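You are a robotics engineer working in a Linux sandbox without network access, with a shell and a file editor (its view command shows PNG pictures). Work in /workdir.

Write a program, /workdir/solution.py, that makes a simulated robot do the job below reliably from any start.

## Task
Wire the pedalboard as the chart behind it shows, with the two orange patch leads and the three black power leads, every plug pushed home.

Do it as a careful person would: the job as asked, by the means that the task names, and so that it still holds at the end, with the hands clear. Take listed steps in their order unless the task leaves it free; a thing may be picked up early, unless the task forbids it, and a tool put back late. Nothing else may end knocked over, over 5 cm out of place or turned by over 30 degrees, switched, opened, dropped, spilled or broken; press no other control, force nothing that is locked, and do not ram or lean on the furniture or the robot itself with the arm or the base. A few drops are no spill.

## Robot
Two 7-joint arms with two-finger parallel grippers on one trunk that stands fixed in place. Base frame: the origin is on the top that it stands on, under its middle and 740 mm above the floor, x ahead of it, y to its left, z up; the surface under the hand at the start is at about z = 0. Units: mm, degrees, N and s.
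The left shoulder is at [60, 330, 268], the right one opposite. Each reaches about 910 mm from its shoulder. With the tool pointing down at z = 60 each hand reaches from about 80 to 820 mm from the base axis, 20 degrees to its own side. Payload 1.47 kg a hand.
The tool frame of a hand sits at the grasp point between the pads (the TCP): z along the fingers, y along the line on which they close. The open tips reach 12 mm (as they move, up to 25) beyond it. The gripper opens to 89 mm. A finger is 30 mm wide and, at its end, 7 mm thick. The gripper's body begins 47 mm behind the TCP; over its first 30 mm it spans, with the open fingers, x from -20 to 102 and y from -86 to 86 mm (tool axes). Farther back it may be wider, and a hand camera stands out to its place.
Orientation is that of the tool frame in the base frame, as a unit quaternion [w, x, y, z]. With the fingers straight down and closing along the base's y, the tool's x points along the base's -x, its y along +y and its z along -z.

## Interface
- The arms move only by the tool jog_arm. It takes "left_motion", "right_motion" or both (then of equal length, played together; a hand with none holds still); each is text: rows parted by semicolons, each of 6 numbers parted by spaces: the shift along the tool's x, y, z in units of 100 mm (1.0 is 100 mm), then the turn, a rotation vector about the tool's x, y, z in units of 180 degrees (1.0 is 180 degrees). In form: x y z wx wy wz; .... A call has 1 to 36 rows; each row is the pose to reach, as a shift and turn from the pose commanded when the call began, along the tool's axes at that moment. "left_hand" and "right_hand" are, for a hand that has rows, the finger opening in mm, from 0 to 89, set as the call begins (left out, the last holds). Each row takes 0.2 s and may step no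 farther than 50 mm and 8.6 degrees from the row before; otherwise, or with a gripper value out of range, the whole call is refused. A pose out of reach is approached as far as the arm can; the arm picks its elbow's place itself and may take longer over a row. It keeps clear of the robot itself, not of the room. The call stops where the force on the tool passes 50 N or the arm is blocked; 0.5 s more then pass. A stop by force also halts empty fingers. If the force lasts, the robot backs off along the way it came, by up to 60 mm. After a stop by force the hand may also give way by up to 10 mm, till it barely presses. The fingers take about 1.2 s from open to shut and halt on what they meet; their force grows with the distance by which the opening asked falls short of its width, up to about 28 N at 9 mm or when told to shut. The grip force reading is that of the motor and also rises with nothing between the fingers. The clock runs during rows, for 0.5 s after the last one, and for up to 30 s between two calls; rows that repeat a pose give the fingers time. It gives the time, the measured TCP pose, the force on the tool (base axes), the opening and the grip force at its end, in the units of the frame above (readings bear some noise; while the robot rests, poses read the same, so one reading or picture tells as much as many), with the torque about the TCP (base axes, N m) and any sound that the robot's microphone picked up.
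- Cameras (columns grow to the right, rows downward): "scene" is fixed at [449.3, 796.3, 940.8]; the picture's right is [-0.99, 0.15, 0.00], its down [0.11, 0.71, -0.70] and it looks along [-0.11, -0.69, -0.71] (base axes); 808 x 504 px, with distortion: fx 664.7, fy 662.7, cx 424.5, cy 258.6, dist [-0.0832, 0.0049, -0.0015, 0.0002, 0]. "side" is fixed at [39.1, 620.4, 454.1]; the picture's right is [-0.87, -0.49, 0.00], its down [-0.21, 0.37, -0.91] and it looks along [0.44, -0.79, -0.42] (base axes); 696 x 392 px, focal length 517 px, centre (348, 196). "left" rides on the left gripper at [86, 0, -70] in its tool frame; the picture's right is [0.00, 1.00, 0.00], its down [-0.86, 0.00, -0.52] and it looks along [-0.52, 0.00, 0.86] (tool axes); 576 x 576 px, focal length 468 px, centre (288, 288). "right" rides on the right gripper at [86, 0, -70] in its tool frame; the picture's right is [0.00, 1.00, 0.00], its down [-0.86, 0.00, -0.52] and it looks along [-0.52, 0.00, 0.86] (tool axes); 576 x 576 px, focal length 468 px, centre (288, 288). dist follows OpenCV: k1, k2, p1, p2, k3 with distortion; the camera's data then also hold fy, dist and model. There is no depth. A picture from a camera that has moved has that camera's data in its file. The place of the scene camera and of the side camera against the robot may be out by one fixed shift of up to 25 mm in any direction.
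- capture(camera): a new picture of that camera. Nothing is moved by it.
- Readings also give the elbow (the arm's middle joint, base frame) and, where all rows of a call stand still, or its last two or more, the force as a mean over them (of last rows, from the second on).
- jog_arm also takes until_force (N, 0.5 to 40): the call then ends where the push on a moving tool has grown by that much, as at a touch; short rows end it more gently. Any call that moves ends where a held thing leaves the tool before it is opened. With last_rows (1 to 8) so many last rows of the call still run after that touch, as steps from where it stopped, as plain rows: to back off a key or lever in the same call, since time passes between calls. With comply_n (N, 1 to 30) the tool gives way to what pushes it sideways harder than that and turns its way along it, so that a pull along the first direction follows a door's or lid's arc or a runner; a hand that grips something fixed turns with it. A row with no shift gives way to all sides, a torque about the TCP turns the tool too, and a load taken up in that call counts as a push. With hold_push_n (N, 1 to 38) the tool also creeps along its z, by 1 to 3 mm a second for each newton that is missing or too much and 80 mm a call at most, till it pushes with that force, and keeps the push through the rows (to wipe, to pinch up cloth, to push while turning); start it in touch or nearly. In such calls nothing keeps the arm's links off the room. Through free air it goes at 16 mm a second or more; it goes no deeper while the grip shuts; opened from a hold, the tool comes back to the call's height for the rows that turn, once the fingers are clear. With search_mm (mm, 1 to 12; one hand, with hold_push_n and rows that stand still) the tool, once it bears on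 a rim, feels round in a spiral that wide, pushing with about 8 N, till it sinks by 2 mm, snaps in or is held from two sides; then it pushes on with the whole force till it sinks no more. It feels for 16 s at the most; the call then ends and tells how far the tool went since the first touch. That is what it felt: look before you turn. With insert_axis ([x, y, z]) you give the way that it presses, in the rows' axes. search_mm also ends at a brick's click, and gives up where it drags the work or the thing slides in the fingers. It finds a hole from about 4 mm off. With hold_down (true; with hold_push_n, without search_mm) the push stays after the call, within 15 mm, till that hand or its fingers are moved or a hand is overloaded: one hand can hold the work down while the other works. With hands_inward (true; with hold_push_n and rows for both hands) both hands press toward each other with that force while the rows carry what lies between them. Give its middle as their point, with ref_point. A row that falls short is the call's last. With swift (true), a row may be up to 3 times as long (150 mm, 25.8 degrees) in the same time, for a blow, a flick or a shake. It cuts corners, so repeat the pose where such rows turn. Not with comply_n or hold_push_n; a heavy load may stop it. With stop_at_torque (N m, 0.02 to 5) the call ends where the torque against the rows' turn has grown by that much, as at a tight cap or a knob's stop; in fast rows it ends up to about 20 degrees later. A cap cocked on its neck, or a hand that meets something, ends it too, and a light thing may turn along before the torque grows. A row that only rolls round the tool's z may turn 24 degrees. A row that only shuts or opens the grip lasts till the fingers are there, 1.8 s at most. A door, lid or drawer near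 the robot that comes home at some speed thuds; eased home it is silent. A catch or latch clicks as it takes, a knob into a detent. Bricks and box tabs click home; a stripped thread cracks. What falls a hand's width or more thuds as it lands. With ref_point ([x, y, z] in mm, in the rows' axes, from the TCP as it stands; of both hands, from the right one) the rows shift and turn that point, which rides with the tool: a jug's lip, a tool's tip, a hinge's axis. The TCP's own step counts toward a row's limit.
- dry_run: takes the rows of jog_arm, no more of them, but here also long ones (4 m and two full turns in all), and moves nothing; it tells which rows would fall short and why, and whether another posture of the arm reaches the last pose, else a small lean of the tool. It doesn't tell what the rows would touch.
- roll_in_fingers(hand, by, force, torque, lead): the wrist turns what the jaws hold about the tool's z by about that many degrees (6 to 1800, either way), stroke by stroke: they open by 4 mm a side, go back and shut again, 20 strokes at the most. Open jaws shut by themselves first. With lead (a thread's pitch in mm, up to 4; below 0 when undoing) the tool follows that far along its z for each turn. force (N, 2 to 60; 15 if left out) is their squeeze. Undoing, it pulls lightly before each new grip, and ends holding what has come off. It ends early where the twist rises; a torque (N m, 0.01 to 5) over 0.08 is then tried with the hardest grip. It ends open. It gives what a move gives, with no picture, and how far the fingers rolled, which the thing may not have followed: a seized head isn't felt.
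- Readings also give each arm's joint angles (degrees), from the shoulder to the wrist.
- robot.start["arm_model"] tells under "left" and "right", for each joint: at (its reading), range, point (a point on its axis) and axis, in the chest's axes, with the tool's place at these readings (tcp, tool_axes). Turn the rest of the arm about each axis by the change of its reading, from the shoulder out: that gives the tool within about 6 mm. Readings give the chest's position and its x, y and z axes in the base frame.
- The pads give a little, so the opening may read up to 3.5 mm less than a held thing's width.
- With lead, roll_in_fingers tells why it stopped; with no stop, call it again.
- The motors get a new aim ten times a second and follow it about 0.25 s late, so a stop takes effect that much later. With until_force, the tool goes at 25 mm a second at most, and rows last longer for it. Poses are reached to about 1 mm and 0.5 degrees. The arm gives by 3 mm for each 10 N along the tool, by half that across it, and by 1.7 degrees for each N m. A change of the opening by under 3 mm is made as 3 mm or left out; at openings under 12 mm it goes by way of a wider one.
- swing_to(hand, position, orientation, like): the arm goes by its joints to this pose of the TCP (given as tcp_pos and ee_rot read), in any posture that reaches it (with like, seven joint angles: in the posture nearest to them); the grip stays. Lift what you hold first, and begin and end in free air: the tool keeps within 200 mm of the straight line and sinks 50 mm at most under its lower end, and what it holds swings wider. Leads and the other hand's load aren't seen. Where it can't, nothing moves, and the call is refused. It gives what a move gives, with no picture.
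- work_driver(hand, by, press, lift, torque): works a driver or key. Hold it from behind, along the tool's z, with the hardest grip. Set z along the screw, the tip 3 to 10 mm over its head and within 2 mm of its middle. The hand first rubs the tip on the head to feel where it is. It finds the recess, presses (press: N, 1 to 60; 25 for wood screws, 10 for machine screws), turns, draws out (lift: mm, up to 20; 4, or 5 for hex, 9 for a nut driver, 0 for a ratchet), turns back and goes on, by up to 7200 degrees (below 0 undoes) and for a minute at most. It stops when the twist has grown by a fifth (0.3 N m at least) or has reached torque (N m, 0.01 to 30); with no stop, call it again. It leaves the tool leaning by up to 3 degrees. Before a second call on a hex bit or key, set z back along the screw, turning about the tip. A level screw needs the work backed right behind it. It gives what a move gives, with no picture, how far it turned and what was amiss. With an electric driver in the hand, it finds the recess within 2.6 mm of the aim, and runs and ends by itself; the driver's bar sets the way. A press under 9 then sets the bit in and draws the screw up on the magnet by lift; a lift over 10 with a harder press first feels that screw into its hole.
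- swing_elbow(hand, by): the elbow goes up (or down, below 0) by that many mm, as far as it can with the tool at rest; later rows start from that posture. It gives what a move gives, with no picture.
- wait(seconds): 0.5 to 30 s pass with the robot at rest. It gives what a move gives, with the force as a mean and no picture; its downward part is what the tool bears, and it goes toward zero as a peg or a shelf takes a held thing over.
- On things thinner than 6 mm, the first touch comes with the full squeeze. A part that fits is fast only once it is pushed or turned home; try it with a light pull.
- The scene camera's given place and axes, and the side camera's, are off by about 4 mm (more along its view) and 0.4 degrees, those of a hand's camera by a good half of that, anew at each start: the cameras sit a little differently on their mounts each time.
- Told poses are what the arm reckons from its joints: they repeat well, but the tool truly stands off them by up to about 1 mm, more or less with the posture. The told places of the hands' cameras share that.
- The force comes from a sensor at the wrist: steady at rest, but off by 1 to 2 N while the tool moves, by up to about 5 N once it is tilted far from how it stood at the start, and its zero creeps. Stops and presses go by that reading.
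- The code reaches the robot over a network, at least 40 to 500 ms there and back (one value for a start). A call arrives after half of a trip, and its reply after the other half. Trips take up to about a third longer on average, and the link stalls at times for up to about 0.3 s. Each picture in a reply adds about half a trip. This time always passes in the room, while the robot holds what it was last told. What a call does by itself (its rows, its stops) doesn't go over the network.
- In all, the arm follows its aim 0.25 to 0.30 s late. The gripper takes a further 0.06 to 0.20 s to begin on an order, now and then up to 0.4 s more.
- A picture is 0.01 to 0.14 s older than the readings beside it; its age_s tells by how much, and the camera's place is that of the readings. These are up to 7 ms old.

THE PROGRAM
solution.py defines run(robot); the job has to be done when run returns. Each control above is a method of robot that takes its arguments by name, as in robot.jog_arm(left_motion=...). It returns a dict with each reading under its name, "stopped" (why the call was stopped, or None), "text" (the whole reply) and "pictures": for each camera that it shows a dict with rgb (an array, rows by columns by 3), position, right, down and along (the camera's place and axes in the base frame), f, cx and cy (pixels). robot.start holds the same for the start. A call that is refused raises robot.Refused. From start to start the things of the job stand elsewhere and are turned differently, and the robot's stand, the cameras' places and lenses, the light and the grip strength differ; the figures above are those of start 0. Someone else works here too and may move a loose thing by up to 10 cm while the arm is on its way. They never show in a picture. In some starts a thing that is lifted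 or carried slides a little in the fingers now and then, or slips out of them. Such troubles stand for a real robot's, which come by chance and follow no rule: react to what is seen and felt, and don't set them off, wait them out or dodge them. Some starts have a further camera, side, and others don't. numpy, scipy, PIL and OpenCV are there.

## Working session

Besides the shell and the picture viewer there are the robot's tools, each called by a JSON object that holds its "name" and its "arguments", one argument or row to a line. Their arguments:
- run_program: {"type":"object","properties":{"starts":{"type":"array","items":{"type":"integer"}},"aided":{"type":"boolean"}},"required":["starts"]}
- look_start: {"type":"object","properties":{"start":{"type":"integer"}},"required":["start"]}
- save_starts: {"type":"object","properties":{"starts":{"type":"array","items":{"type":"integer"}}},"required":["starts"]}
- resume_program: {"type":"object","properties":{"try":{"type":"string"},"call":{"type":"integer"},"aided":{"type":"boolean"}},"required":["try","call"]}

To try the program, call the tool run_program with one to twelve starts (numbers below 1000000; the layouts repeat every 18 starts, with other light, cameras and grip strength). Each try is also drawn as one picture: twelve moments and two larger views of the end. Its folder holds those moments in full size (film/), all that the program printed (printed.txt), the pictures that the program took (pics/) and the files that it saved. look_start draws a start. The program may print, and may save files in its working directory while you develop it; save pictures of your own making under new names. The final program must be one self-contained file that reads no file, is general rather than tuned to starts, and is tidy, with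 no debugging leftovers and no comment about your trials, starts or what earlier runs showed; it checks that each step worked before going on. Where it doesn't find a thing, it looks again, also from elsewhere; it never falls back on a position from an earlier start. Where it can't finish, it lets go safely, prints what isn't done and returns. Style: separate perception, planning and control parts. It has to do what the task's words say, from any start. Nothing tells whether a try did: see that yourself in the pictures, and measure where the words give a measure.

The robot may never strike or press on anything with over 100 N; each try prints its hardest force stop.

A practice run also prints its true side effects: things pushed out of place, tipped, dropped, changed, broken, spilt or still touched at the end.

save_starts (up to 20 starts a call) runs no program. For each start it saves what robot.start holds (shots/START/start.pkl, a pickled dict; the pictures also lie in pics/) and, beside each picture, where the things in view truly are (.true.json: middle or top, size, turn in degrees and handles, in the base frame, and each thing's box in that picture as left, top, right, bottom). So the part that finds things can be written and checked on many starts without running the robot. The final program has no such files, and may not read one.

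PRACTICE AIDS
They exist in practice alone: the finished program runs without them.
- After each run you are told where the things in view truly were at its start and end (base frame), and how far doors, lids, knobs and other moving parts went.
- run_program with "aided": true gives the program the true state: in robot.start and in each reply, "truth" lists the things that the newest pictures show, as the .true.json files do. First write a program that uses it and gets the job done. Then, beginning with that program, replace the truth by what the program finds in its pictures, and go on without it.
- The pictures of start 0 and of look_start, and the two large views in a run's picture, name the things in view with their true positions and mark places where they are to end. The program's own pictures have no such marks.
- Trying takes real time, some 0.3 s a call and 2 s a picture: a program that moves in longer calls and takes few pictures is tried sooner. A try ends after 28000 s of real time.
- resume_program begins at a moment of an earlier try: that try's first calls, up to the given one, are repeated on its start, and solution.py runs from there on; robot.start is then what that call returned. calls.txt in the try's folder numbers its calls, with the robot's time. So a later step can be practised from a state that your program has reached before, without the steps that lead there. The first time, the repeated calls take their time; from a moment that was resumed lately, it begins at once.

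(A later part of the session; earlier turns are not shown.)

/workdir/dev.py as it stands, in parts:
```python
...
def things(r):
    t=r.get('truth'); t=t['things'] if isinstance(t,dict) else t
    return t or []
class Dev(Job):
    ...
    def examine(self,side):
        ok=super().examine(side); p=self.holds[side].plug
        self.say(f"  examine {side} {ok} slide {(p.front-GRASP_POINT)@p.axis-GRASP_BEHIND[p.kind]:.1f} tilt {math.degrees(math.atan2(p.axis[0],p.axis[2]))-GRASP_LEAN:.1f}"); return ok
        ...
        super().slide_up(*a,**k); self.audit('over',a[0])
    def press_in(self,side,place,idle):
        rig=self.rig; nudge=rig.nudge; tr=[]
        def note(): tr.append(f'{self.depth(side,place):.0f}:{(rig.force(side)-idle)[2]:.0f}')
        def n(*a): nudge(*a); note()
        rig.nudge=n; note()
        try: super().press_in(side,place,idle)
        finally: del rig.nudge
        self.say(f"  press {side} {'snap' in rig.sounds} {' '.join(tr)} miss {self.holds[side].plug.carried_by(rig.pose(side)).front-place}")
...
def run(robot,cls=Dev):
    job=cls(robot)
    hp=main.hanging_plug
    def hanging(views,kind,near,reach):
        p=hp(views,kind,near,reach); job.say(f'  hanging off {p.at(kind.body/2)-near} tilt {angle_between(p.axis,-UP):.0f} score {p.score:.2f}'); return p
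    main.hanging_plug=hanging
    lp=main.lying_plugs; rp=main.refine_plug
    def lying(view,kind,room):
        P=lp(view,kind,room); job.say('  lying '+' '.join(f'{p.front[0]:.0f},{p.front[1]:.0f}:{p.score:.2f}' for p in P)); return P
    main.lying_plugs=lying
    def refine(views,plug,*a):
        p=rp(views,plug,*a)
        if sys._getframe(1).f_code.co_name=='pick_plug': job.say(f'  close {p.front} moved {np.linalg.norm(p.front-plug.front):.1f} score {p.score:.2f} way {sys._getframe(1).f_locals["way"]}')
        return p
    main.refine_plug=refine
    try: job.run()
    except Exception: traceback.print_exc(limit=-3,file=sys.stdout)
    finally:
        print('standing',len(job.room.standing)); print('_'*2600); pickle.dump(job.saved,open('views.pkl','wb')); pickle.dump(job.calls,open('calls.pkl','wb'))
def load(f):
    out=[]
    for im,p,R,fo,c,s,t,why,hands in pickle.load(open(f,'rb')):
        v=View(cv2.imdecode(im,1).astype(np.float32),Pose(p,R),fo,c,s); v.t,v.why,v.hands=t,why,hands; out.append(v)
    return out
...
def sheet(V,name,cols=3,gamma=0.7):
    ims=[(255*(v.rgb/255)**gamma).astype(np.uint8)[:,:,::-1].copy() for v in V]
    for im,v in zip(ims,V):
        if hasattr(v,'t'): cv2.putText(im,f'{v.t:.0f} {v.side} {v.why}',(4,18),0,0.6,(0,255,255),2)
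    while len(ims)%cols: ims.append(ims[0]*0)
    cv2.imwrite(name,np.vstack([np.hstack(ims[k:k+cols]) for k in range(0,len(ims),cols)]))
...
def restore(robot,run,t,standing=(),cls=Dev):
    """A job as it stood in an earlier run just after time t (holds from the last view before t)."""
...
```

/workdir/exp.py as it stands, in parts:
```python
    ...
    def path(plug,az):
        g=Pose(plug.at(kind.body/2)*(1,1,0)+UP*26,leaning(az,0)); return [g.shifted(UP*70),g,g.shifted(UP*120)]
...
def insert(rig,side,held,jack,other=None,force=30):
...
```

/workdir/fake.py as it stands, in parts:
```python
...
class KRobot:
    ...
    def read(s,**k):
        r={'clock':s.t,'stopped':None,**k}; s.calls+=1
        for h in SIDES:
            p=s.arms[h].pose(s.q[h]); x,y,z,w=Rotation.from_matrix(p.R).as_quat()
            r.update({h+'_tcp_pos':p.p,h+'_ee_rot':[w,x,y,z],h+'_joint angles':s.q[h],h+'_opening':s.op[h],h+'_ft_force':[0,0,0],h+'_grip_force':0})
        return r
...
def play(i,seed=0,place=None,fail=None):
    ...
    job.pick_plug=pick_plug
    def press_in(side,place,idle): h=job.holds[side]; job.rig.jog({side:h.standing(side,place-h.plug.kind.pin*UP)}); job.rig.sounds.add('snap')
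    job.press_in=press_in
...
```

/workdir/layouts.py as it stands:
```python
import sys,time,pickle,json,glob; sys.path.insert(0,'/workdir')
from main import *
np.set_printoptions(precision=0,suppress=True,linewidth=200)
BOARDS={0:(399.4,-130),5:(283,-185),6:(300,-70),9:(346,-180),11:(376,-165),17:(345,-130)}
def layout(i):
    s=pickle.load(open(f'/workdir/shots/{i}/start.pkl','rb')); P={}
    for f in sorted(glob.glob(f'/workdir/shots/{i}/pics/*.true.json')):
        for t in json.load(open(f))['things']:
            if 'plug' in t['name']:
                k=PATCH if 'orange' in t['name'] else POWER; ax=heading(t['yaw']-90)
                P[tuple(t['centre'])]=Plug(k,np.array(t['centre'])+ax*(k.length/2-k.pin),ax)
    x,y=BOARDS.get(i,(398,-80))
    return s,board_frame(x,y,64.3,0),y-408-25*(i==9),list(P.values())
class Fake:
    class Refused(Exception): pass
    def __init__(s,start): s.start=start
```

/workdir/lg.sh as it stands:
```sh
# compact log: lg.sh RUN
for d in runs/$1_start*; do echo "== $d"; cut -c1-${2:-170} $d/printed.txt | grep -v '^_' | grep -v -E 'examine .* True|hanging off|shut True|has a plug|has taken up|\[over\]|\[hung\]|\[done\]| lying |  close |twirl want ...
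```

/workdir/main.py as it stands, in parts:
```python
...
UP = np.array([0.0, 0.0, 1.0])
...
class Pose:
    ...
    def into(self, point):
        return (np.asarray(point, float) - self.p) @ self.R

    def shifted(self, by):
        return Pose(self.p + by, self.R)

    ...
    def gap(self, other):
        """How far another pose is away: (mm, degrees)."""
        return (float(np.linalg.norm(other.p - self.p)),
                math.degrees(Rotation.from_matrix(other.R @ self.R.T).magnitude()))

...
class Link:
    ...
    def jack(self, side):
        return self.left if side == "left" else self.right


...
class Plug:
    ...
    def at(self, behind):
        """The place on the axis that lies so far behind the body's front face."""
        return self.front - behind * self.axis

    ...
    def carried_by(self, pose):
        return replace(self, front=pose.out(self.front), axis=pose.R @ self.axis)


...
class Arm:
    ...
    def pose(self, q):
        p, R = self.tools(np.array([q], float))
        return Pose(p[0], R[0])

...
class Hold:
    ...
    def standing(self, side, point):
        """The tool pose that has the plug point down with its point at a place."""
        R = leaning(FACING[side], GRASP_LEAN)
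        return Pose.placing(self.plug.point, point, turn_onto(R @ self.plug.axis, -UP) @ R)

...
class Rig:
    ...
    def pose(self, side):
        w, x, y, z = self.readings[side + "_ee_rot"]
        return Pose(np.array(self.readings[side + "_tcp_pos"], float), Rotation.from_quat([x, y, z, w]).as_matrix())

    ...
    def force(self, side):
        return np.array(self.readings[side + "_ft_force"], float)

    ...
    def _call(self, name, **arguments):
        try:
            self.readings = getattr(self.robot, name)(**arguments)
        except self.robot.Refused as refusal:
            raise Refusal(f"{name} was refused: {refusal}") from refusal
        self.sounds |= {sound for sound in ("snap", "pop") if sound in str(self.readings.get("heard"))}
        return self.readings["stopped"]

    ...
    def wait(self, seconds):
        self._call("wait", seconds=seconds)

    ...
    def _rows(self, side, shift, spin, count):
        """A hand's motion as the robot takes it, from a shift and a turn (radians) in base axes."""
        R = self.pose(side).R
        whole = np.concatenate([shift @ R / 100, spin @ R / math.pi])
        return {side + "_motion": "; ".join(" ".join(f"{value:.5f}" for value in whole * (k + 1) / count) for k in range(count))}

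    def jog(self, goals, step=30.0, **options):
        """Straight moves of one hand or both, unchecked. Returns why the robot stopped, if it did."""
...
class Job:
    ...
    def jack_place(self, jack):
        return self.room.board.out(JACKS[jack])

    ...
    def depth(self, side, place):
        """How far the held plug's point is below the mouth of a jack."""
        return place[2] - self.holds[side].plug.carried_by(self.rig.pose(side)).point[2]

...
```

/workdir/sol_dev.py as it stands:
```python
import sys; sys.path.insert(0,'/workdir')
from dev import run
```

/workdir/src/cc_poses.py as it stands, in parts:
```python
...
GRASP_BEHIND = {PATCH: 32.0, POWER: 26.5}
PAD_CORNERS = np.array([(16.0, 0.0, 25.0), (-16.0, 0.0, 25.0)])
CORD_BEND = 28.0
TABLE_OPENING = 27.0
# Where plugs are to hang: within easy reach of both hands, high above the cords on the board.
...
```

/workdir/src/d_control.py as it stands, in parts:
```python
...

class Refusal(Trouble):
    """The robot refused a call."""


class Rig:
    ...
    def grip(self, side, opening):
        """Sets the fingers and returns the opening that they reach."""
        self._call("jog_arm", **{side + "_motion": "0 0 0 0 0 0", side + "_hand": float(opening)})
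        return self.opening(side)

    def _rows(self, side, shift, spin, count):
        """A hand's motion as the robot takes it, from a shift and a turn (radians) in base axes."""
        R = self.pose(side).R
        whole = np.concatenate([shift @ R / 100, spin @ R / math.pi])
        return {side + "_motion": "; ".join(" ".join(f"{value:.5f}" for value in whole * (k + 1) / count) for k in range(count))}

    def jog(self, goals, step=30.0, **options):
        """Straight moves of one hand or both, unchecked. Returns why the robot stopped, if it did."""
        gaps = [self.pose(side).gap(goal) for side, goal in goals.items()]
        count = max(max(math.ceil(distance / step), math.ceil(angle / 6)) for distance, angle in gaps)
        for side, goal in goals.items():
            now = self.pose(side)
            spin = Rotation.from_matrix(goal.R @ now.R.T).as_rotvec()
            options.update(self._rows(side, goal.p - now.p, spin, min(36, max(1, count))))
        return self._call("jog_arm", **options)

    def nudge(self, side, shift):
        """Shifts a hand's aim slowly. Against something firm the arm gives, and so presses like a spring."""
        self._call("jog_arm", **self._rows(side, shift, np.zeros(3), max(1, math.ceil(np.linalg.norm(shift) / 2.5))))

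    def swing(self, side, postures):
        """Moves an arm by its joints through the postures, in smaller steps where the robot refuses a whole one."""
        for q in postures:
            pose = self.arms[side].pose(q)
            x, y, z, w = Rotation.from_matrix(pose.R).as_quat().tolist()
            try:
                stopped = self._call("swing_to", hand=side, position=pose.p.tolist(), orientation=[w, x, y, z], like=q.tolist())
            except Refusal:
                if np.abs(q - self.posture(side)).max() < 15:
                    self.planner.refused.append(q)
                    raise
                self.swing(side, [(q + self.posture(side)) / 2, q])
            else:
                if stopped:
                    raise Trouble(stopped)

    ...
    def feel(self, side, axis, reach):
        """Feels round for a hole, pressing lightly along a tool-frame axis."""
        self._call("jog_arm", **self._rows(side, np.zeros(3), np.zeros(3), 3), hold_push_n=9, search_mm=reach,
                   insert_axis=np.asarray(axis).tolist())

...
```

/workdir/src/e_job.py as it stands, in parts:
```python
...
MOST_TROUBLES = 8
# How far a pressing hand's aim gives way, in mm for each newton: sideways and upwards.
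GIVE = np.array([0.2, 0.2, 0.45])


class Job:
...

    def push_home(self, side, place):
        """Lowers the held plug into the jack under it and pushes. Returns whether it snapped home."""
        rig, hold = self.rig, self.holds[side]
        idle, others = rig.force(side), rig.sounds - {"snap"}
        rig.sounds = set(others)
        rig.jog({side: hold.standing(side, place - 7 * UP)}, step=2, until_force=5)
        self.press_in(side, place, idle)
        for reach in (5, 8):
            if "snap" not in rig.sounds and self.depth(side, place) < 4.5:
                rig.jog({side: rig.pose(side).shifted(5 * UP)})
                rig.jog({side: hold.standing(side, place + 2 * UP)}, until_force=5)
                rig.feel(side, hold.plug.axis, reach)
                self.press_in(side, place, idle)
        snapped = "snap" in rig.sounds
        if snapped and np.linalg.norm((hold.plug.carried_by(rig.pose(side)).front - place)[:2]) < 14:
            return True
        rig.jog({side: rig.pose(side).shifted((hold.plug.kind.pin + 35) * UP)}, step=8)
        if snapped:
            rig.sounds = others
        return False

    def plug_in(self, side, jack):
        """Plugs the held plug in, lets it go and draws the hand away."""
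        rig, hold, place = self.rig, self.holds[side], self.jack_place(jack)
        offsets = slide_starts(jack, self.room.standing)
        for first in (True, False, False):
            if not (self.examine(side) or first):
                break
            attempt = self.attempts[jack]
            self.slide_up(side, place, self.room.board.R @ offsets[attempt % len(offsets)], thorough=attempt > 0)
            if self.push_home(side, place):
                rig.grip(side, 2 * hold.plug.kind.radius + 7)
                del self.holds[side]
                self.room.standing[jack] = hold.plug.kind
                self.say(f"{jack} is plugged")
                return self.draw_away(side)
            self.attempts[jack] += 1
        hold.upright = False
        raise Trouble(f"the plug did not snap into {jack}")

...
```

```bash
cd /workdir; sh lg.sh 029 200 45
```

```text
== runs/029_start28
160 s:   press right True 6:1 10:3 12:6 17:6 19:9 20:16 23:18 27:16 31:16 31:0 miss [ 0.7 -0.3 -2.2]
192 s:   press left True 7:0 10:1 12:7 15:6 17:9 18:14 20:18 21:16 28:15 31:19 31:4 31:1 miss [ 0.4  0.3 -2.1]
323 s:   press right True 2:-1 3:5 4:12 6:17 9:16 9:-0 9:4 miss [0.6 0.3 0. ]
353 s:     n/press_in: stopped in row 2 (left hand): the force on the tool passed its limit at 82 N (the readings heard None
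364 s:   press left False 2:0 3:6 4:10 4:15 5:21 6:25 6:30 8:34 9:35 15:0 15:8 15:15 15:22 15:29 15:35 15:41 15:3 15:4 15:1 miss [ 0.7 -1.2 -5.4]
378 s:   press left False 0:0 0:7 1:12 2:1 miss [0.5 0.3 7.3]
398 s:     push_home/plug_in: None heard None
404 s:   press left True 6:7 6:15 7:19 13:16 13:4 13:3 13:1 miss [ 0.2  2.1 -3.4]
551 s:   press right True 7:-0 10:3 13:4 17:5 18:10 20:16 24:14 28:14 30:20 30:-3 30:2 miss [ 0.5 -0.1 -1.4]
582 s:   press left True 7:0 10:1 14:3 18:2 20:7 22:9 27:9 30:9 30:1 miss [ 0.3  0.1 -1.9]
715 s:   press left True 3:-1 3:5 4:9 5:14 6:20 6:24 8:28 8:33 16:26 16:5 16:3 15:4 miss [ 0.5 -0.7 -6. ]
743 s:   press right True 3:-1 3:6 5:12 8:12 8:0 miss [ 0.8 -0.2  1.6]
872 s:   press right True 4:-0 4:6 8:7 10:12 9:0 miss [ 0.7 -0.6  0. ]
899 s:   press left True 4:0 5:7 6:11 10:12 10:-1 miss [ 0.4 -0.3 -0.9]
standing 10
== runs/029_start29
182 s:   press right True 7:0 10:2 13:4 17:5 19:10 21:13 26:12 29:13 29:-2 29:-1 miss [ 0.3  0.1 -0.5]
213 s:   press left True 7:0 10:1 12:4 17:3 19:7 20:10 24:9 27:10 30:12 30:2 30:2 miss [-0.2 -0.2 -1.5]
339 s:   press right True 5:-2 5:6 6:11 10:10 10:0 miss [ 0.5 -0.3 -0.7]
368 s:   press left True 3:-0 3:6 4:9 5:14 6:17 9:17 10:4 10:2 10:1 miss [-0.2 -0.  -0.5]
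554 s:   press right True 7:-0 10:2 13:3 17:4 19:9 22:10 25:10 30:10 30:-1 miss [ 0.1 -0.1 -1.3]
588 s:   press left True 6:0 10:1 13:4 17:4 18:9 20:15 24:13 27:13 30:16 30:2 30:2 miss [-0.1 -0.3 -1.5]
766 s:   press left True 4:0 4:5 5:10 6:14 9:14 11:18 11:5 11:2 miss [-0.4 -0.8 -1.3]
794 s:   press right True 4:-3 4:7 7:9 9:14 9:-2 9:1 miss [0.7 0.3 0.1]
935 s:   press right False -1:-0 2:2 4:7 5:13 6:18 7:25 11:25 11:32 16:29 16:37 16:43 16:-2 16:4 15:1 miss [ 0.2 -2.3 -5.9]
937 s:   examine right False slide -8.7 tilt -0.3
937 s: the plug did not snap into supply 18V
1004 s:   press right False 3:-0 3:7 5:12 6:18 7:24 10:24 10:32 15:28 15:37 15:43 15:-1 15:2 15:3 miss [ 0.2 -1.3 -5.7]
1006 s:   examine right False slide -7.6 tilt 0.3
1006 s: the plug did not snap into supply 18V
1066 s:   press right True 4:-0 4:7 5:11 6:16 11:16 11:1 miss [ 0.5 -0.2 -1.1]
1094 s:   press left True 4:4 6:9 9:9 9:2 miss [-0.5 -0.1  0.2]
standing 10
== runs/029_start32
177 s:   press right True 8:0 10:4 15:3 17:6 19:12 23:10 27:10 29:14 29:-2 miss [ 0.6 -0.1 -0.1]
212 s:   press left True 6:0 10:2 12:6 15:5 18:8 19:13 20:18 25:16 28:16 30:18 30:4 30:2 miss [ 0.8  0.6 -1.8]
396 s:   press right True 3:-1 3:6 5:12 7:15 10:19 10:-3 10:0 miss [ 0.6 -0.8 -0.3]
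427 s:     n/press_in: stopped in row 2 (left hand): the force on the tool passed its limit at 50 N (the readings heard snap
427 s:   press left True 3:-2 3:6 5:10 5:14 6:20 7:24 9:27 12:28 16:0 miss [ 1.  -2.6 -6.5]
576 s:   press right True 6:1 9:3 11:8 16:6 18:13 19:20 23:17 27:17 29:21 29:-1 29:0 29:1 miss [ 0.7 -0.5 -0.9]
581 s:     draw_away/plug_in: stopped in row 2 (right hand): the force on the tool changed by as much as was asked; the  heard None
585 s:     draw_away/plug_in: stopped in row 2 (right hand): the force on the tool changed by as much as was asked; the  heard None
588 s:     draw_away/plug_in: stopped in row 1 (right hand): the force on the tool changed by as much as was asked; the  heard None
592 s:     draw_away/plug_in: stopped in row 1 (right hand): the force on the tool changed by as much as was asked; the  heard None
596 s:     draw_away/plug_in: stopped in row 2 (right hand): the force on the tool changed by as much as was asked; the  heard None
600 s:     draw_away/plug_in: stopped in row 1 (right hand): the force on the tool changed by as much as was asked; the  heard None
604 s:     draw_away/plug_in: stopped in row 1 (right hand): the force on the tool changed by as much as was asked; the  heard None
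605 s: a cord holds the right hand back
628 s:   press left True 7:0 10:2 11:7 17:4 18:11 19:17 20:22 26:15 30:16 30:1 30:3 miss [ 1.   0.5 -1.2]
646 s:     draw_away/park: stopped in row 1 (right hand): the force on the tool changed by as much as was asked; the  heard None
647 s:     draw_away/park: stopped in row 1 (right hand): the force on the tool changed by as much as was asked; the  heard None
649 s:     draw_away/park: stopped in row 1 (right hand): the force on the tool changed by as much as was asked; the  heard None
651 s:     draw_away/park: stopped in row 1 (right hand): the force on the tool changed by as much as was asked; the  heard None
653 s:     draw_away/park: stopped in row 1 (right hand): the force on the tool changed by as much as was asked; the  heard None
655 s:     draw_away/park: stopped in row 1 (right hand): the force on the tool changed by as much as was asked; the  heard None
659 s:     draw_away/park: stopped in row 1 (right hand): the force on the tool changed by as much as was asked; the  heard None
660 s:     draw_away/park: stopped in row 1 (right hand): the force on the tool changed by as much as was asked; the  heard None
663 s:     draw_away/park: stopped in row 1 (right hand): the force on the tool changed by as much as was asked; the  heard None
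664 s:     draw_away/park: stopped in row 1 (right hand): the force on the tool changed by as much as was asked; the  heard None
666 s:     draw_away/park: stopped in row 1 (right hand): the force on the tool changed by as much as was asked; the  heard None
668 s:     draw_away/park: stopped in row 1 (right hand): the force on the tool changed by as much as was asked; the  heard None
671 s:     draw_away/park: stopped in row 1 (right hand): the force on the tool changed by as much as was asked; the  heard None
672 s:     draw_away/park: stopped in row 1 (right hand): the force on the tool changed by as much as was asked; the  heard None
672 s: a cord holds the right hand back
676 s:     draw_away/park: stopped in row 1 (right hand): the force on the tool changed by as much as was asked; the  heard None
678 s:     draw_away/park: stopped in row 1 (right hand): the force on the tool changed by as much as was asked; the  heard None
680 s:     draw_away/park: stopped in row 1 (right hand): the force on the tool changed by as much as was asked; the  heard None
681 s:     draw_away/park: stopped in row 1 (right hand): the force on the tool changed by as much as was asked; the  heard None
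684 s:     draw_away/park: stopped in row 1 (right hand): the force on the tool changed by as much as was asked; the  heard None
685 s:     draw_away/park: stopped in row 1 (right hand): the force on the tool changed by as much as was asked; the  heard None
689 s:     draw_away/park: stopped in row 1 (right hand): the force on the tool changed by as much as was asked; the  heard None
691 s:     draw_away/park: stopped in row 1 (right hand): the force on the tool changed by as much as was asked; the  heard None
693 s:     draw_away/park: stopped in row 1 (right hand): the force on the tool changed by as much as was asked; the  heard None
695 s:     draw_away/park: stopped in row 1 (right hand): the force on the tool changed by as much as was asked; the  heard pop
829 s:   press left True 3:0 3:6 4:11 5:14 10:14 10:0 10:1 miss [ 1.1 -0.2 -0.1]
860 s:   press right True 4:-3 4:7 7:8 10:13 10:-4 10:3 miss [ 0.8 -0.1 -0. ]
885 s: FUZZ 12V is empty
1031 s:   press right True 4:-2 4:7 5:12 9:11 9:-0 miss [ 0.8 -0.5  0.8]
1061 s:   press left True 2:-0 2:6 4:11 5:17 10:15 10:-0 miss [ 1.4  0.2 -0.4]
== runs/029_start34
148 s:   press right True 6:1 10:3 13:5 17:7 19:13 19:18 24:15 29:14 29:-1 miss [ 1.  -0.6 -0.3]
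180 s:   press left True 7:0 10:2 12:7 16:7 18:9 19:14 19:20 20:24 26:19 30:19 30:3 30:1 30:2 miss [ 0.4  0.1 -1.8]
296 s:   press right True 4:4 6:9 11:9 11:-0 miss [ 0.7 -0.3 -1.3]
323 s:     n/press_in: stopped in row 2 (left hand): the force on the tool passed its limit at 50 N (the readings heard None
333 s:   press left False 3:-1 3:5 4:10 4:15 5:19 6:23 9:26 11:27 15:0 15:8 15:14 15:22 15:26 15:35 15:40 15:4 15:3 15:3 miss [ 0.7 -2.3 -5.3]
360 s:   press left False 2:-1 2:5 3:11 3:13 4:18 4:21 6:25 7:29 9:33 18:26 18:33 18:40 18:4 18:4 18:2 miss [ 0.3 -3.2 -8.7]
362 s:   examine left False slide -5.3 tilt 0.2
362 s: the plug did not snap into FUZZ 12V
382 s:     pull_out/next_step: None heard pop
435 s:   press right True 4:-1 5:6 6:10 10:11 10:-1 miss [ 0.6 -0.2 -0.7]
467 s:   press left True 3:0 3:6 4:10 5:15 6:21 6:25 7:29 12:26 12:4 12:2 12:2 miss [ 0.6 -1.1 -2.7]
607 s:   press right True 7:0 11:1 14:4 16:6 19:10 20:15 25:14 28:14 30:18 30:1 miss [ 0.8  0.3 -1.9]
639 s:   press left True 7:0 10:2 12:6 16:6 18:10 19:16 20:20 25:16 30:16 30:1 30:2 miss [ 0.5  0.1 -1.1]
763 s:   press left True 3:0 3:5 5:11 5:15 6:19 10:18 10:3 10:2 10:2 miss [ 0.5 -0.1 -0.9]
791 s:   press right True 4:-2 4:8 5:13 6:18 10:17 10:-1 miss [ 1.  -0.2 -0.6]
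910 s:   press right True 5:-1 5:6 6:10 11:11 11:0 miss [ 0.8 -0.1 -1.4]
938 s:   press left True 3:-1 3:7 5:11 5:17 9:17 9:0 9:-0 miss [ 0.7 -0.2  0.4]
standing 10
```

```bash
cd /workdir; python3 - <<'E'
from dev import *
for run,lo,hi in (('029_start34',305,324),('029_start29',915,928)):
    C=pickle.load(open(f'runs/{run}/calls.pkl','rb')); L=[l.split() for l in open(f'runs/{run}/calls.txt')]
    for n,k,t,st in C:
        if lo<t<hi:
            num=[l[0] for l in L if abs(float(l[1])-t)<0.051]
            m=k.get('left_motion') or k.get('right_motion') or ''
            print(run,'after call',num,round(t,1),n,len(m.split(';')),m.split(';')[-1][:30],k.get('until_force'))
E
cat > solution.py <<'E'
import sys; sys.path.insert(0,'/workdir')
from exp_push import run
E
cat > exp_push.py <<'E'
from dev import *
import json
def run(robot):
    cfg=json.load(open('/workdir/exp.json'))
    job=restore(robot,cfg['run'],cfg['t'],cfg['standing'])
    rig=job.rig; side=cfg['side']; job.examine(side); hold=job.holds[side]; place=job.jack_place(cfg['jack'])
    T=[t for t in things(robot.start) if 'plug' in t['name']]
    print([(t['centre'],t.get('tilt')) for t in T if t['centre'][2]>70])
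    tq=lambda: np.array(rig.readings[side+'_ft_torque'],float)
    rig.wait(0.5); f0,t0=rig.force(side),tq()
    def wrench():
        f=rig.force(side)-f0; pose=rig.pose(side); pin=hold.plug.carried_by(pose).at(-hold.plug.kind.pin+3)
        return f,tq()-t0+np.cross(pose.p-pin,f)/1000,pin
    def move(shift,spin):
        f,m,pin=wrench(); pose=rig.pose(side)
        rig._call('jog_arm',**rig._rows(side,shift+np.cross(spin,pose.p-pin),spin,max(1,math.ceil(np.linalg.norm(shift)/2.5))))
    def show(tag=''):
        f,m,pin=wrench(); p=hold.plug.carried_by(rig.pose(side))
        print(tag,f'depth {job.depth(side,place):.1f} F',f,'M',1000*m,'off',(p.point-place)[:2],'tilt',np.degrees(p.axis[:2]),rig.sounds)
    rig.jog({side:hold.standing(side,place-7*UP)},step=2,until_force=5); show()
    for k in range(cfg['n']):
        f,m,pin=wrench()
        if 'snap' in rig.sounds or f[2]>cfg['most']: break
        exec(cfg['step']); show()
E
cat > exp.json <<'E'
{"run":"029_start34","t":312,"standing":["TUNER OUT","FUZZ IN","supply 12V"],"side":"left","jack":"FUZZ 12V","n":10,"most":26,"step":"move(f*(0.2,0.2,0)-4*UP,np.zeros(3))"}
E
```

```text
029_start34 after call ['195', '196'] 308.0 jog_arm 7  -1.06022 -0.25981 0.51471 -0. None
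029_start34 after call ['197'] 310.2 jog_arm 5  0.46512 0.00425 0.86096 -0.00 None
029_start34 after call ['198'] 311.8 jog_arm 1 0.09833 -0.00076 0.19188 0.001 6
029_start34 after call ['199'] 313.2 jog_arm 6  0.05365 0.00489 0.10122 -0.00 5
029_start34 after call ['200'] 315.1 jog_arm 2  0.01815 0.00071 0.03566 0.000 None
029_start34 after call ['201'] 316.1 jog_arm 2  0.02260 -0.00104 0.03324 0.00 None
029_start34 after call ['202'] 317.1 jog_arm 2  0.02477 -0.00517 0.03203 0.00 None
029_start34 after call ['203'] 318.1 jog_arm 2  0.02401 -0.00784 0.03239 0.00 None
029_start34 after call ['204'] 319.2 jog_arm 2  0.02401 -0.00737 0.03233 0.00 None
029_start34 after call ['205'] 320.2 jog_arm 2  0.02351 -0.00966 0.03253 0.00 None
029_start34 after call ['206'] 321.2 jog_arm 2  0.02272 -0.00976 0.03293 0.00 None
029_start34 after call ['207'] 322.2 jog_arm 2  0.02157 -0.00791 0.03358 0.00 None
029_start34 after call ['208'] 323.3 jog_arm 2  0.02024 -0.00048 0.03450 0.00 None
029_start29 after call ['528'] 915.5 jog_arm 2  -0.49423 -0.00706 0.25708 0.0 6
029_start29 after call ['529'] 918.5 jog_arm 6  0.05824 0.00436 0.09484 0.000 5
029_start29 after call ['530'] 920.1 jog_arm 2  0.01963 -0.00023 0.03487 0.00 None
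029_start29 after call ['531'] 921.2 jog_arm 2  0.01826 -0.00076 0.03560 0.00 None
029_start29 after call ['532'] 922.3 jog_arm 2  0.01944 0.00493 0.03495 0.000 None
029_start29 after call ['533'] 923.4 jog_arm 2  0.02163 0.00774 0.03377 0.000 None
029_start29 after call ['534'] 924.5 jog_arm 2  0.02064 0.00951 0.03424 0.000 None
029_start29 after call ['535'] 925.6 jog_arm 2  0.02000 0.01154 0.03455 0.000 None
029_start29 after call ['536'] 926.7 jog_arm 2  0.02396 0.00982 0.03243 0.000 None
029_start29 after call ['537'] 927.8 jog_arm 2  0.02127 0.01408 0.03378 0.000 None
```

{"name": "resume_program", "arguments": {
  "try": "029_start34",
  "call": 199,
  "aided": true
}}

```text
start 34: the program ran to its end; ended at 328 s after 9 calls; force stops 0; side effects: pb power0 b is still touched; pb power0 is still touched; picture: runs/030_start34/film.png
truly, at the start (base frame, mm): orange patch lead middle [316.0, -292.0, 3.0]; orange patch plug middle [225.0, -248.0, 7.0], turned -106.0 degrees; orange patch plug middle [215.0, -283.0, 7.0], turned -106.0 degrees; orange patch lead middle [456.0, -423.0, 3.0]; orange patch plug middle [356.0, -405.0, 7.0], turned -90.0 degrees; orange patch plug middle [356.0, -441.0, 7.0], turned -90.0 degrees; black power lead middle [502.0, 206.0, 3.0]; black power plug middle [405.0, 161.0, 6.0], turned -56.0 degrees; black power plug middle [425.0, 132.0, 6.0], turned -56.0 degrees; black power lead middle [334.0, 202.0, 3.0]; black power plug middle [238.0, 156.0, 6.0], turned -55.0 degrees; black power plug middle [259.0, 127.0, 6.0], turned -55.0 degrees; black power lead middle [319.0, 325.0, 4.0]; black power plug middle [214.0, 300.0, 6.0], turned -63.0 degrees; black power plug middle [230.0, 268.0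, 6.0], turned -63.0 degrees; wiring chart middle [642.0, -1.0, 133.0], turned -90.0 degrees
truly, at the end (base frame, mm): orange patch lead middle [360.0, -140.0, 149.0]; orange patch plug middle [398.0, -158.0, 73.0], turned 33.0 degrees; orange patch plug middle [398.0, -110.0, 72.0], turned -175.0 degrees; orange patch lead middle [456.0, -423.0, 3.0]; orange patch plug middle [356.0, -405.0, 7.0], turned -90.0 degrees; orange patch plug middle [356.0, -441.0, 7.0], turned -90.0 degrees; black power lead middle [389.0, -106.0, 94.0]; black power plug middle [467.0, -80.0, 88.0], turned 34.0 degrees; black power plug middle [398.0, -82.0, 83.0], turned -127.0 degrees; black power lead middle [334.0, 202.0, 3.0]; black power plug middle [238.0, 156.0, 6.0], turned -55.0 degrees; black power plug middle [259.0, 127.0, 6.0], turned -55.0 degrees; black power lead middle [319.0, 325.0, 4.0]; black power plug middle [214.0, 300.0, 6.0], turned -63.0 degrees; black power plug middle [230.0, 268.0, 6.0], turned -63.0 degrees; wiring chart middle [642.0, -1.0, 133.0], turned -90.0 degrees
truly, parts that move: white shipping box lid flap turns from 90 (shut) to 0 (open) degrees: -0 at the start, -0 to -0 on the way, -0 at the end
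313 s:   examine left True slide -0.8 tilt 0.2
[([398.0, -158.0, 73.0], 0), ([398.0, -110.0, 72.0], 0), ([467.0, -80.0, 88.0], 0), ([397.0, -80.0, 92.0], 2)]
 depth 2.5 F [ 0.3 -0.6 -0.7] M [-14.3  12.3 -13.8] off [0.6 0.3] tilt [ 0.1 -0.2] set()
 depth 2.5 F [-2.   1.8  5.6] M [ 28.1  37.6 -24.2] off [0.7 0.2] tilt [ 0.1 -0.2] set()
 depth 3.8 F [-2.5  3.1 10. ] M [3.2 8.9 2.1] off [ 1.2 -0.4] tilt [ 0.3 -0.5] set()
 depth 4.6 F [-3.9  3.2 14.4] M [-31.4   2.1  21. ] off [ 1.3 -1.1] tilt [ 0.3 -0.7] set()
 depth 5.5 F [-3.3  2.4 18.4] M [-40.3  21.1   3.7] off [ 1.4 -2. ] tilt [ 0.6 -1.1] set()
 depth 6.1 F [-3.5  2.  23.4] M [-11.7  58.9   6.9] off [ 1.5 -2.9] tilt [ 0.8 -1.3] set()
 depth 8.3 F [-4.3  1.4 26.4] M [28.8 29.7 18.8] off [ 1.3 -3.1] tilt [ 0.9 -1.6] set()
```

```bash
cd /workdir; python3 - <<'E'
s=open('exp_push.py').read()
s=s.replace("    for k in range(cfg['n']):","    anchor=rig.pose(side)\n    def servo(step,give):\n        f=wrench()[0]; anchor.p[:2]+=cfg.get('creep',0)*f[:2]; rig.jog({side:Pose(np.append(anchor.p[:2]+give*f[:2],rig.pose(side).p[2]-step),anchor.R)},step=2.5)\n    for k in range(cfg['n']):")
open('exp_push.py','w').write(s)
E
cat > exp.json <<'E'
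{"run":"029_start34","t":312,"standing":["TUNER OUT","FUZZ IN","supply 12V"],"side":"left","jack":"FUZZ 12V","n":16,"most":26,"step":"servo(2.5,0.3)"}
E
```

```text
(no output)
```

{"name": "resume_program", "arguments": {
  "try": "029_start34",
  "call": 199
}}

```text
start 34: the program ran to its end; ended at 331 s after 12 calls; force stops 0; side effects: pb power0 b is still touched; pb power0 is still touched; picture: runs/031_start34/film.png
truly, at the start (base frame, mm): orange patch lead middle [316.0, -292.0, 3.0]; orange patch plug middle [225.0, -248.0, 7.0], turned -106.0 degrees; orange patch plug middle [215.0, -283.0, 7.0], turned -106.0 degrees; orange patch lead middle [456.0, -423.0, 3.0]; orange patch plug middle [356.0, -405.0, 7.0], turned -90.0 degrees; orange patch plug middle [356.0, -441.0, 7.0], turned -90.0 degrees; black power lead middle [502.0, 206.0, 3.0]; black power plug middle [405.0, 161.0, 6.0], turned -56.0 degrees; black power plug middle [425.0, 132.0, 6.0], turned -56.0 degrees; black power lead middle [334.0, 202.0, 3.0]; black power plug middle [238.0, 156.0, 6.0], turned -55.0 degrees; black power plug middle [259.0, 127.0, 6.0], turned -55.0 degrees; black power lead middle [319.0, 325.0, 4.0]; black power plug middle [214.0, 300.0, 6.0], turned -63.0 degrees; black power plug middle [230.0, 268.0, 6.0], turned -63.0 degrees; wiring chart middle [642.0, -1.0, 133.0], turned -90.0 degrees
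truly, at the end (base frame, mm): orange patch lead middle [360.0, -140.0, 149.0]; orange patch plug middle [398.0, -158.0, 73.0], turned 33.0 degrees; orange patch plug middle [398.0, -110.0, 72.0], turned -175.0 degrees; orange patch lead middle [456.0, -423.0, 3.0]; orange patch plug middle [356.0, -405.0, 7.0], turned -90.0 degrees; orange patch plug middle [356.0, -441.0, 7.0], turned -90.0 degrees; black power lead middle [389.0, -104.0, 93.0]; black power plug middle [467.0, -80.0, 88.0], turned 34.0 degrees; black power plug middle [398.0, -80.0, 78.0], turned -128.0 degrees; black power lead middle [334.0, 202.0, 3.0]; black power plug middle [238.0, 156.0, 6.0], turned -55.0 degrees; black power plug middle [259.0, 127.0, 6.0], turned -55.0 degrees; black power lead middle [319.0, 325.0, 4.0]; black power plug middle [214.0, 300.0, 6.0], turned -63.0 degrees; black power plug middle [230.0, 268.0, 6.0], turned -63.0 degrees; wiring chart middle [642.0, -1.0, 133.0], turned -90.0 degrees
313 s:   examine left True slide -0.8 tilt 0.2
[]
 depth 2.0 F [ 0.7 -0.2 -0.6] M [-29.4  78.8 -28.9] off [0.6 0.1] tilt [0.1 0. ] set()
 depth 2.0 F [-1.2  1.4  3.6] M [-32.   40.3  -4.7] off [0.5 0.1] tilt [-0.  0.] set()
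 depth 2.5 F [-1.1  2.1  6.4] M [-14.8  45.4  -6.2] off [0.8 0. ] tilt [ 0.2 -0.1] set()
 depth 2.9 F [-1.8  1.9  9.5] M [-15.6  56.9 -17. ] off [ 0.8 -0.1] tilt [ 0.2 -0.3] set()
 depth 3.9 F [-1.4  2.  11.2] M [-27.3  13.2  -2. ] off [ 1.1 -0.3] tilt [ 0.  -0.3] set()
 depth 4.8 F [-1.6  0.5 14.2] M [-17.5   3.9  20.6] off [ 1.2 -0.1] tilt [ 0.1 -0.2] set()
 depth 5.2 F [-2.1  1.3 17.4] M [38.8 31.9 -3.8] off [ 1.3 -0.1] tilt [ 0.6 -0.1] set()
 depth 5.7 F [-1.3  0.6 19.2] M [-65.   11.1  16.8] off [ 0.9 -0.3] tilt [ 0.3 -0.4] set()
 depth 6.6 F [ 0.6 -0.3 20. ] M [-25.7  56.  -17.5] off [ 1.2 -0.7] tilt [0.1 0.2] set()
 depth 10.8 F [ 1.  -1.3 17.4] M [-27.2  22.3  -2.5] off [1.  0.1] tilt [0.1 0.2] {'snap'}
```

```bash
cd /workdir; cat > ed.py <<'E'
def sub(f,a,b):
    s=open(f).read(); assert s.count(a)==1,(f,a,s.count(a)); open(f,'w').write(s.replace(a,b))
def between(f,a,b,new):
    s=open(f).read(); i=s.index(a); j=s.index(b,i); open(f,'w').write(s[:i]+new+s[j:])
E
python3 - <<'E'
from ed import *
f='src/e_job.py'
between(f,'    def press_in(self','    def push_home(self','''    def press_in(self, side, place, idle, most):
        """Pushes the held plug down step by step, then eases off.

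        The arm bends sideways under the load, so each step steers back to the line, which in turn gives
        way to the jack. Ends at the snap, or at more force than a plug that is so far in should need.
        """
        rig, kind = self.rig, self.holds[side].plug.kind
        line = rig.pose(side)

        def step(rise):
            aside = (rig.force(side) - idle) * (1, 1, 0)
            line.p = line.p * (1, 1, 0) + 0.12 * aside + (rig.pose(side).p[2] + rise) * UP
            return rig.jog({side: line.shifted(0.3 * aside)}, step=2.5)

        for _ in range(32):
            force, depth = rig.force(side)[2] - idle[2], self.depth(side, place)
            blocked = force > min(most, np.interp(depth, *kind.push)) or depth > kind.pin + GRASP_BEHIND[kind] - FINGER_DROP
            if "snap" in rig.sounds or blocked or step(-4 if depth < kind.pin - 14 else -2.5):
                break
        for _ in range(4):
            force = rig.force(side) - idle
            if np.linalg.norm(force) > 5:
                step(np.clip(0.5 * force[2], -4, 7))

''')
sub(f,'def push_home(self, side, place):','def push_home(self, side, place, most):')
s=open(f).read(); s=s.replace('self.press_in(side, place, idle)','self.press_in(side, place, idle, most)'); open(f,'w').write(s)
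sub(f,'if self.push_home(side, place):','if self.push_home(side, place, most=min(26 + 5 * attempt, 36)):')
sub(f,'''# How far a pressing hand's aim gives way, in mm for each newton: sideways and upwards.
GIVE = np.array([0.2, 0.2, 0.45])
''','')
sub('src/cc_poses.py','''CORD_BEND = 28.0
''','''FINGER_DROP = 20.5  # of the leaning fingers' lowest corner below the grasp point
CORD_BEND = 28.0
''')
f='src/d_control.py'
between(f,'    def _rows(self','    def swing(self','''    def jog(self, goals, step=30.0, **options):
        """Straight moves of one hand or both, unchecked. Returns why the robot stopped, if it did."""
        gaps = [self.pose(side).gap(goal) for side, goal in goals.items()]
        count = max(max(math.ceil(distance / step), math.ceil(angle / 6)) for distance, angle in gaps)
        count = min(36, max(1, count))
        for side, goal in goals.items():
            now = self.pose(side)
            whole = np.concatenate([now.into(goal.p) / 100, Rotation.from_matrix(now.R.T @ goal.R).as_rotvec() / math.pi])
            options[side + "_motion"] = "; ".join(" ".join(f"{value:.5f}" for value in whole * (k + 1) / count)
                                                  for k in range(count))
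        return self._call("jog_arm", **options)

''')
sub(f,'''**self._rows(side, np.zeros(3), np.zeros(3), 3), hold_push_n=9''','''**{side + "_motion": "; ".join(3 * [STILL])}, hold_push_n=9''')
sub(f,'''side + "_motion": "0 0 0 0 0 0", side''','''side + "_motion": STILL, side''')
sub(f,'''class Refusal(''','''STILL = "0 0 0 0 0 0"


class Refusal(''')
sub('fake.py','def press_in(side,place,idle)','def press_in(side,place,idle,most)')
sub('dev.py','''def press_in(self,side,place,idle):
        rig=self.rig; nudge=rig.nudge; tr=[]''','''def press_in(self,side,place,idle,most):
        rig=self.rig; nudge=rig.jog; tr=[]''')
sub('dev.py','''def n(*a): nudge(*a); note()
        rig.nudge=n; note()
        try: super().press_in(side,place,idle)
        finally: del rig.nudge''','''def n(*a,**k): r=nudge(*a,**k); note(); return r
        rig.jog=n; note()
        try: super().press_in(side,place,idle,most)
        finally: del rig.jog''')
sub('dev.py',"print('_'*2600); ","")
E
sh build.sh; cat > solution.py <<'E'
import sys; sys.path.insert(0,'/workdir')
from dev import *
def run(robot):
    job=restore(robot,'029_start29',918,['TUNER OUT','FUZZ IN','supply 12V','FUZZ 12V','FUZZ OUT','ECHO IN','supply 9V','TUNER 9V'])
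    job.examine('right')
    print(job.push_home('right',job.jack_place('supply 18V'),26)); job.examine('right')
E
python3 - <<'E'
from dev import *
V=load('runs/029_start32/views.pkl')
S=[v for v in V if 550<v.t<700]
print([(round(v.t),v.side,v.why) for v in S])
E
ls runs/029_start32/film; grep -n -E ' 5(7[5-9]|8[0-2])\.[0-9] s' runs/029_start32/calls.txt
```

```text
[(552, 'right', 'examine'), (605, 'left', 'examine')]
00_0s.png
01_46s.png
02_84s.png
03_141s.png
04_201s.png
05_315s.png
06_442s.png
07_641s.png
08_749s.png
09_925s.png
10_1082s.png
11_1281s.png
320:320 575.1 s jog_arm
321:321 576.1 s jog_arm
322:322 577.4 s jog_arm
323:323 578.4 s jog_arm
324:324 580.8 s jog_arm
325:325 581.8 s jog_arm
326:326 582.9 s jog_arm
```

{"name": "resume_program", "arguments": {
  "try": "029_start29",
  "call": 529
}}

```text
start 29: the program ran to its end; ended at 944 s after 17 calls; force stops 0; side effects: pb power2 a is still touched; pb power2 b is still touched; picture: runs/032_start29/film.png
truly, at the start (base frame, mm): orange patch lead middle [274.0, -337.0, 3.0]; orange patch plug middle [211.0, -261.0, 7.0], turned -107.0 degrees; orange patch plug middle [200.0, -296.0, 7.0], turned -107.0 degrees; orange patch lead middle [249.0, -438.0, 3.0]; orange patch plug middle [148.0, -434.0, 7.0], turned -82.0 degrees; orange patch plug middle [153.0, -470.0, 7.0], turned -82.0 degrees; black power lead middle [274.0, -21.0, 3.0]; black power plug middle [200.0, -43.0, 6.0], turned -104.0 degrees; black power plug middle [192.0, -78.0, 6.0], turned -104.0 degrees; black power lead middle [312.0, 95.0, 3.0]; black power plug middle [210.0, 63.0, 6.0], turned -63.0 degrees; black power plug middle [227.0, 31.0, 6.0], turned -63.0 degrees; black power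 lead middle [301.0, 178.0, 3.0]; black power plug middle [195.0, 172.0, 6.0], turned -77.0 degrees; black power plug middle [203.0, 137.0, 6.0], turned -77.0 degrees; white shipping box lid flap middle [370.0, 267.0, 2.0], turned to 0.0 degrees (shut 90.0, open 0.0)
truly, at the end (base frame, mm): orange patch lead middle [365.0, -129.0, 122.0]; orange patch plug middle [398.0, -150.0, 73.0], turned -46.0 degrees; orange patch plug middle [398.0, -102.0, 72.0], turned -165.0 degrees; orange patch lead middle [355.0, -235.0, 124.0]; orange patch plug middle [398.0, -258.0, 73.0], turned 25.0 degrees; orange patch plug middle [398.0, -210.0, 72.0], turned -170.0 degrees; black power lead middle [465.0, -228.0, 112.0]; black power plug middle [398.0, -287.0, 79.0], turned -162.0 degrees; black power plug middle [467.0, -135.0, 88.0], turned 37.0 degrees; black power lead middle [387.0, -197.0, 101.0]; black power plug middle [467.0, -180.0, 88.0], turned 31.0 degrees; black power plug middle [398.0, -180.0, 79.0], turned -120.0 degrees; black power lead middle [398.0, -171.0, 193.0]; black power plug middle [466.0, -225.0, 135.0], turned 31.0 degrees; black power plug middle [424.0, -107.0, 208.0], turned -119.0 degrees; wiring chart middle [616.0, -177.0, 133.0], turned -91.0 degrees
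truly, parts that move: white shipping box lid flap turns from 90 (shut) to 0 (open) degrees: 0 at the start, 0 to 0 on the way, 0 at the end; white shipping box right lid wing turns from 90 (shut) to 0 (open) degrees: 0 at the start, 0 to 0 on the way, 0 at the end
918 s:   examine right True slide 0.4 tilt -0.3
942 s:   press right False -2:2 1:1 2:3 3:6 4:9 5:12 5:14 6:18 6:22 7:24 8:29 8:12 7:2 8:3 miss [ 0.6 -1.7  1.8]
False
944 s:   examine right True slide -1.1 tilt -0.3
```

```bash
cd /workdir; python3 - <<'E'
from dev import *
V=load('runs/029_start32/views.pkl')
S=[v for v in V if 550<v.t<700]
sheet(S,'tmp_a.png',cols=2)
a=cv2.imread('tmp_a.png'); b=cv2.imread('runs/029_start32/film/07_641s.png'); b=cv2.resize(b[80:330,130:450],None,fx=576/250,fy=576/250)
cv2.imwrite('tmp_a.png',np.hstack([a,b[:576]]))
E
grep -E '^(4[0-9][0-9]|5[0-9][0-9]|6[0-4][0-9]|2[0-9][0-9]|3[0-9][0-9]) s' runs/029_start32/printed.txt | grep -v -E 'draw_away|examine' | cut -c1-130 | head -40
```

```text
212 s:   press left True 6:0 10:2 12:6 15:5 18:8 19:13 20:18 25:16 28:16 30:18 30:4 30:2 miss [ 0.8  0.6 -1.8]
214 s: FUZZ IN is plugged
232 s:   lying 258,214:0.56 137,72:0.62 158,288:0.41 159,101:0.62 169,253:0.46 260,178:0.56
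240 s:   close [136.1  72.6   6. ] moved 1.7 score 0.58 way (0, False)
246 s: the left hand has taken up the black power lead
275 s:   hanging off [34.6  5.  20.2] tilt 25 score 0.73
281 s:   twirl wanted -75 did 90
298 s:   hanging off [-7.8 31.  18.1] tilt 26 score 0.71
308 s:   shut True score 0.73 tilt 26 opening 11.6
308 s: the right hand has a plug upright
339 s:   hanging off [ 38.3 -34.8   9.9] tilt 25 score 0.64
346 s:   twirl wanted 75 did 75
363 s:   hanging off [41.7 21.6  7.3] tilt 26 score 0.57
373 s:   shut True score 0.62 tilt 27 opening 11.6
373 s: the left hand has a plug upright
396 s:   press right True 3:-1 3:6 5:12 7:15 10:19 10:-3 10:0 miss [ 0.6 -0.8 -0.3]
397 s: supply 12V is plugged
427 s:     n/press_in: stopped in row 2 (left hand): the force on the tool passed its limit at 50 N (the readings heard snap
427 s:   press left True 3:-2 3:6 5:10 5:14 6:20 7:24 9:27 12:28 16:0 miss [ 1.  -2.6 -6.5]
429 s: FUZZ 12V is plugged
447 s:   lying 385,-331:0.60 395,-296:0.45
454 s:   close [ 394.  -296.7    7. ] moved 1.3 score 0.68 way (0, False)
460 s: the right hand has taken up the orange patch lead
496 s:   hanging off [ 3.2 -2.5 -2.3] tilt 4 score 0.69
505 s:   shut True score 0.67 tilt 6 opening 14.0
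505 s: the left hand has a plug upright
535 s:   hanging off [-1.3 18.4 -4.8] tilt 12 score 0.65
545 s:   shut True score 0.64 tilt 13 opening 14.0
545 s: the right hand has a plug upright
576 s:   press right True 6:1 9:3 11:8 16:6 18:13 19:20 23:17 27:17 29:21 29:-1 29:0 29:1 miss [ 0.7 -0.5 -0.9]
577 s: FUZZ OUT is plugged
605 s: a cord holds the right hand back
628 s:   press left True 7:0 10:2 11:7 17:4 18:11 19:17 20:22 26:15 30:16 30:1 30:3 miss [ 1.   0.5 -1.2]
629 s: ECHO IN is plugged
```

View /workdir/tmp_a.png

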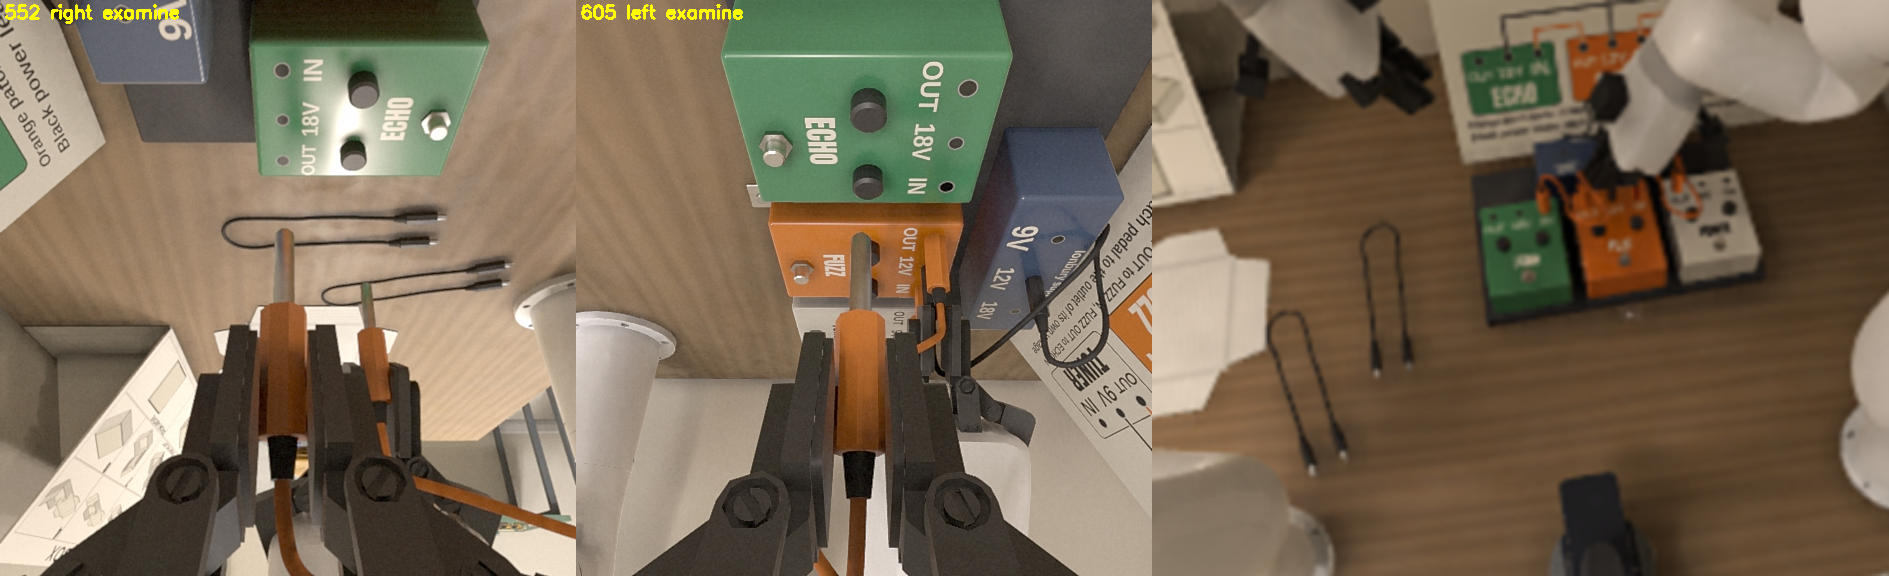

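```bash
cd /workdir; cp sol_dev.py solution.py; python3 - <<'E'
from ed import *
sub('dev.py',"print('standing',len(job.room.standing)); ","print('standing',len(job.room.standing)); print('_ '+'          '*400); ")
E
python3 fake.py 3
```

```text
3 ok 10 t 569 calls 338 swings 105 pics 104 cpu 11 [] r2:54/13/x347 l1:18/89/x250 r2:27/267/x250 l1:18/77/x250 l1:31/35/x250
```

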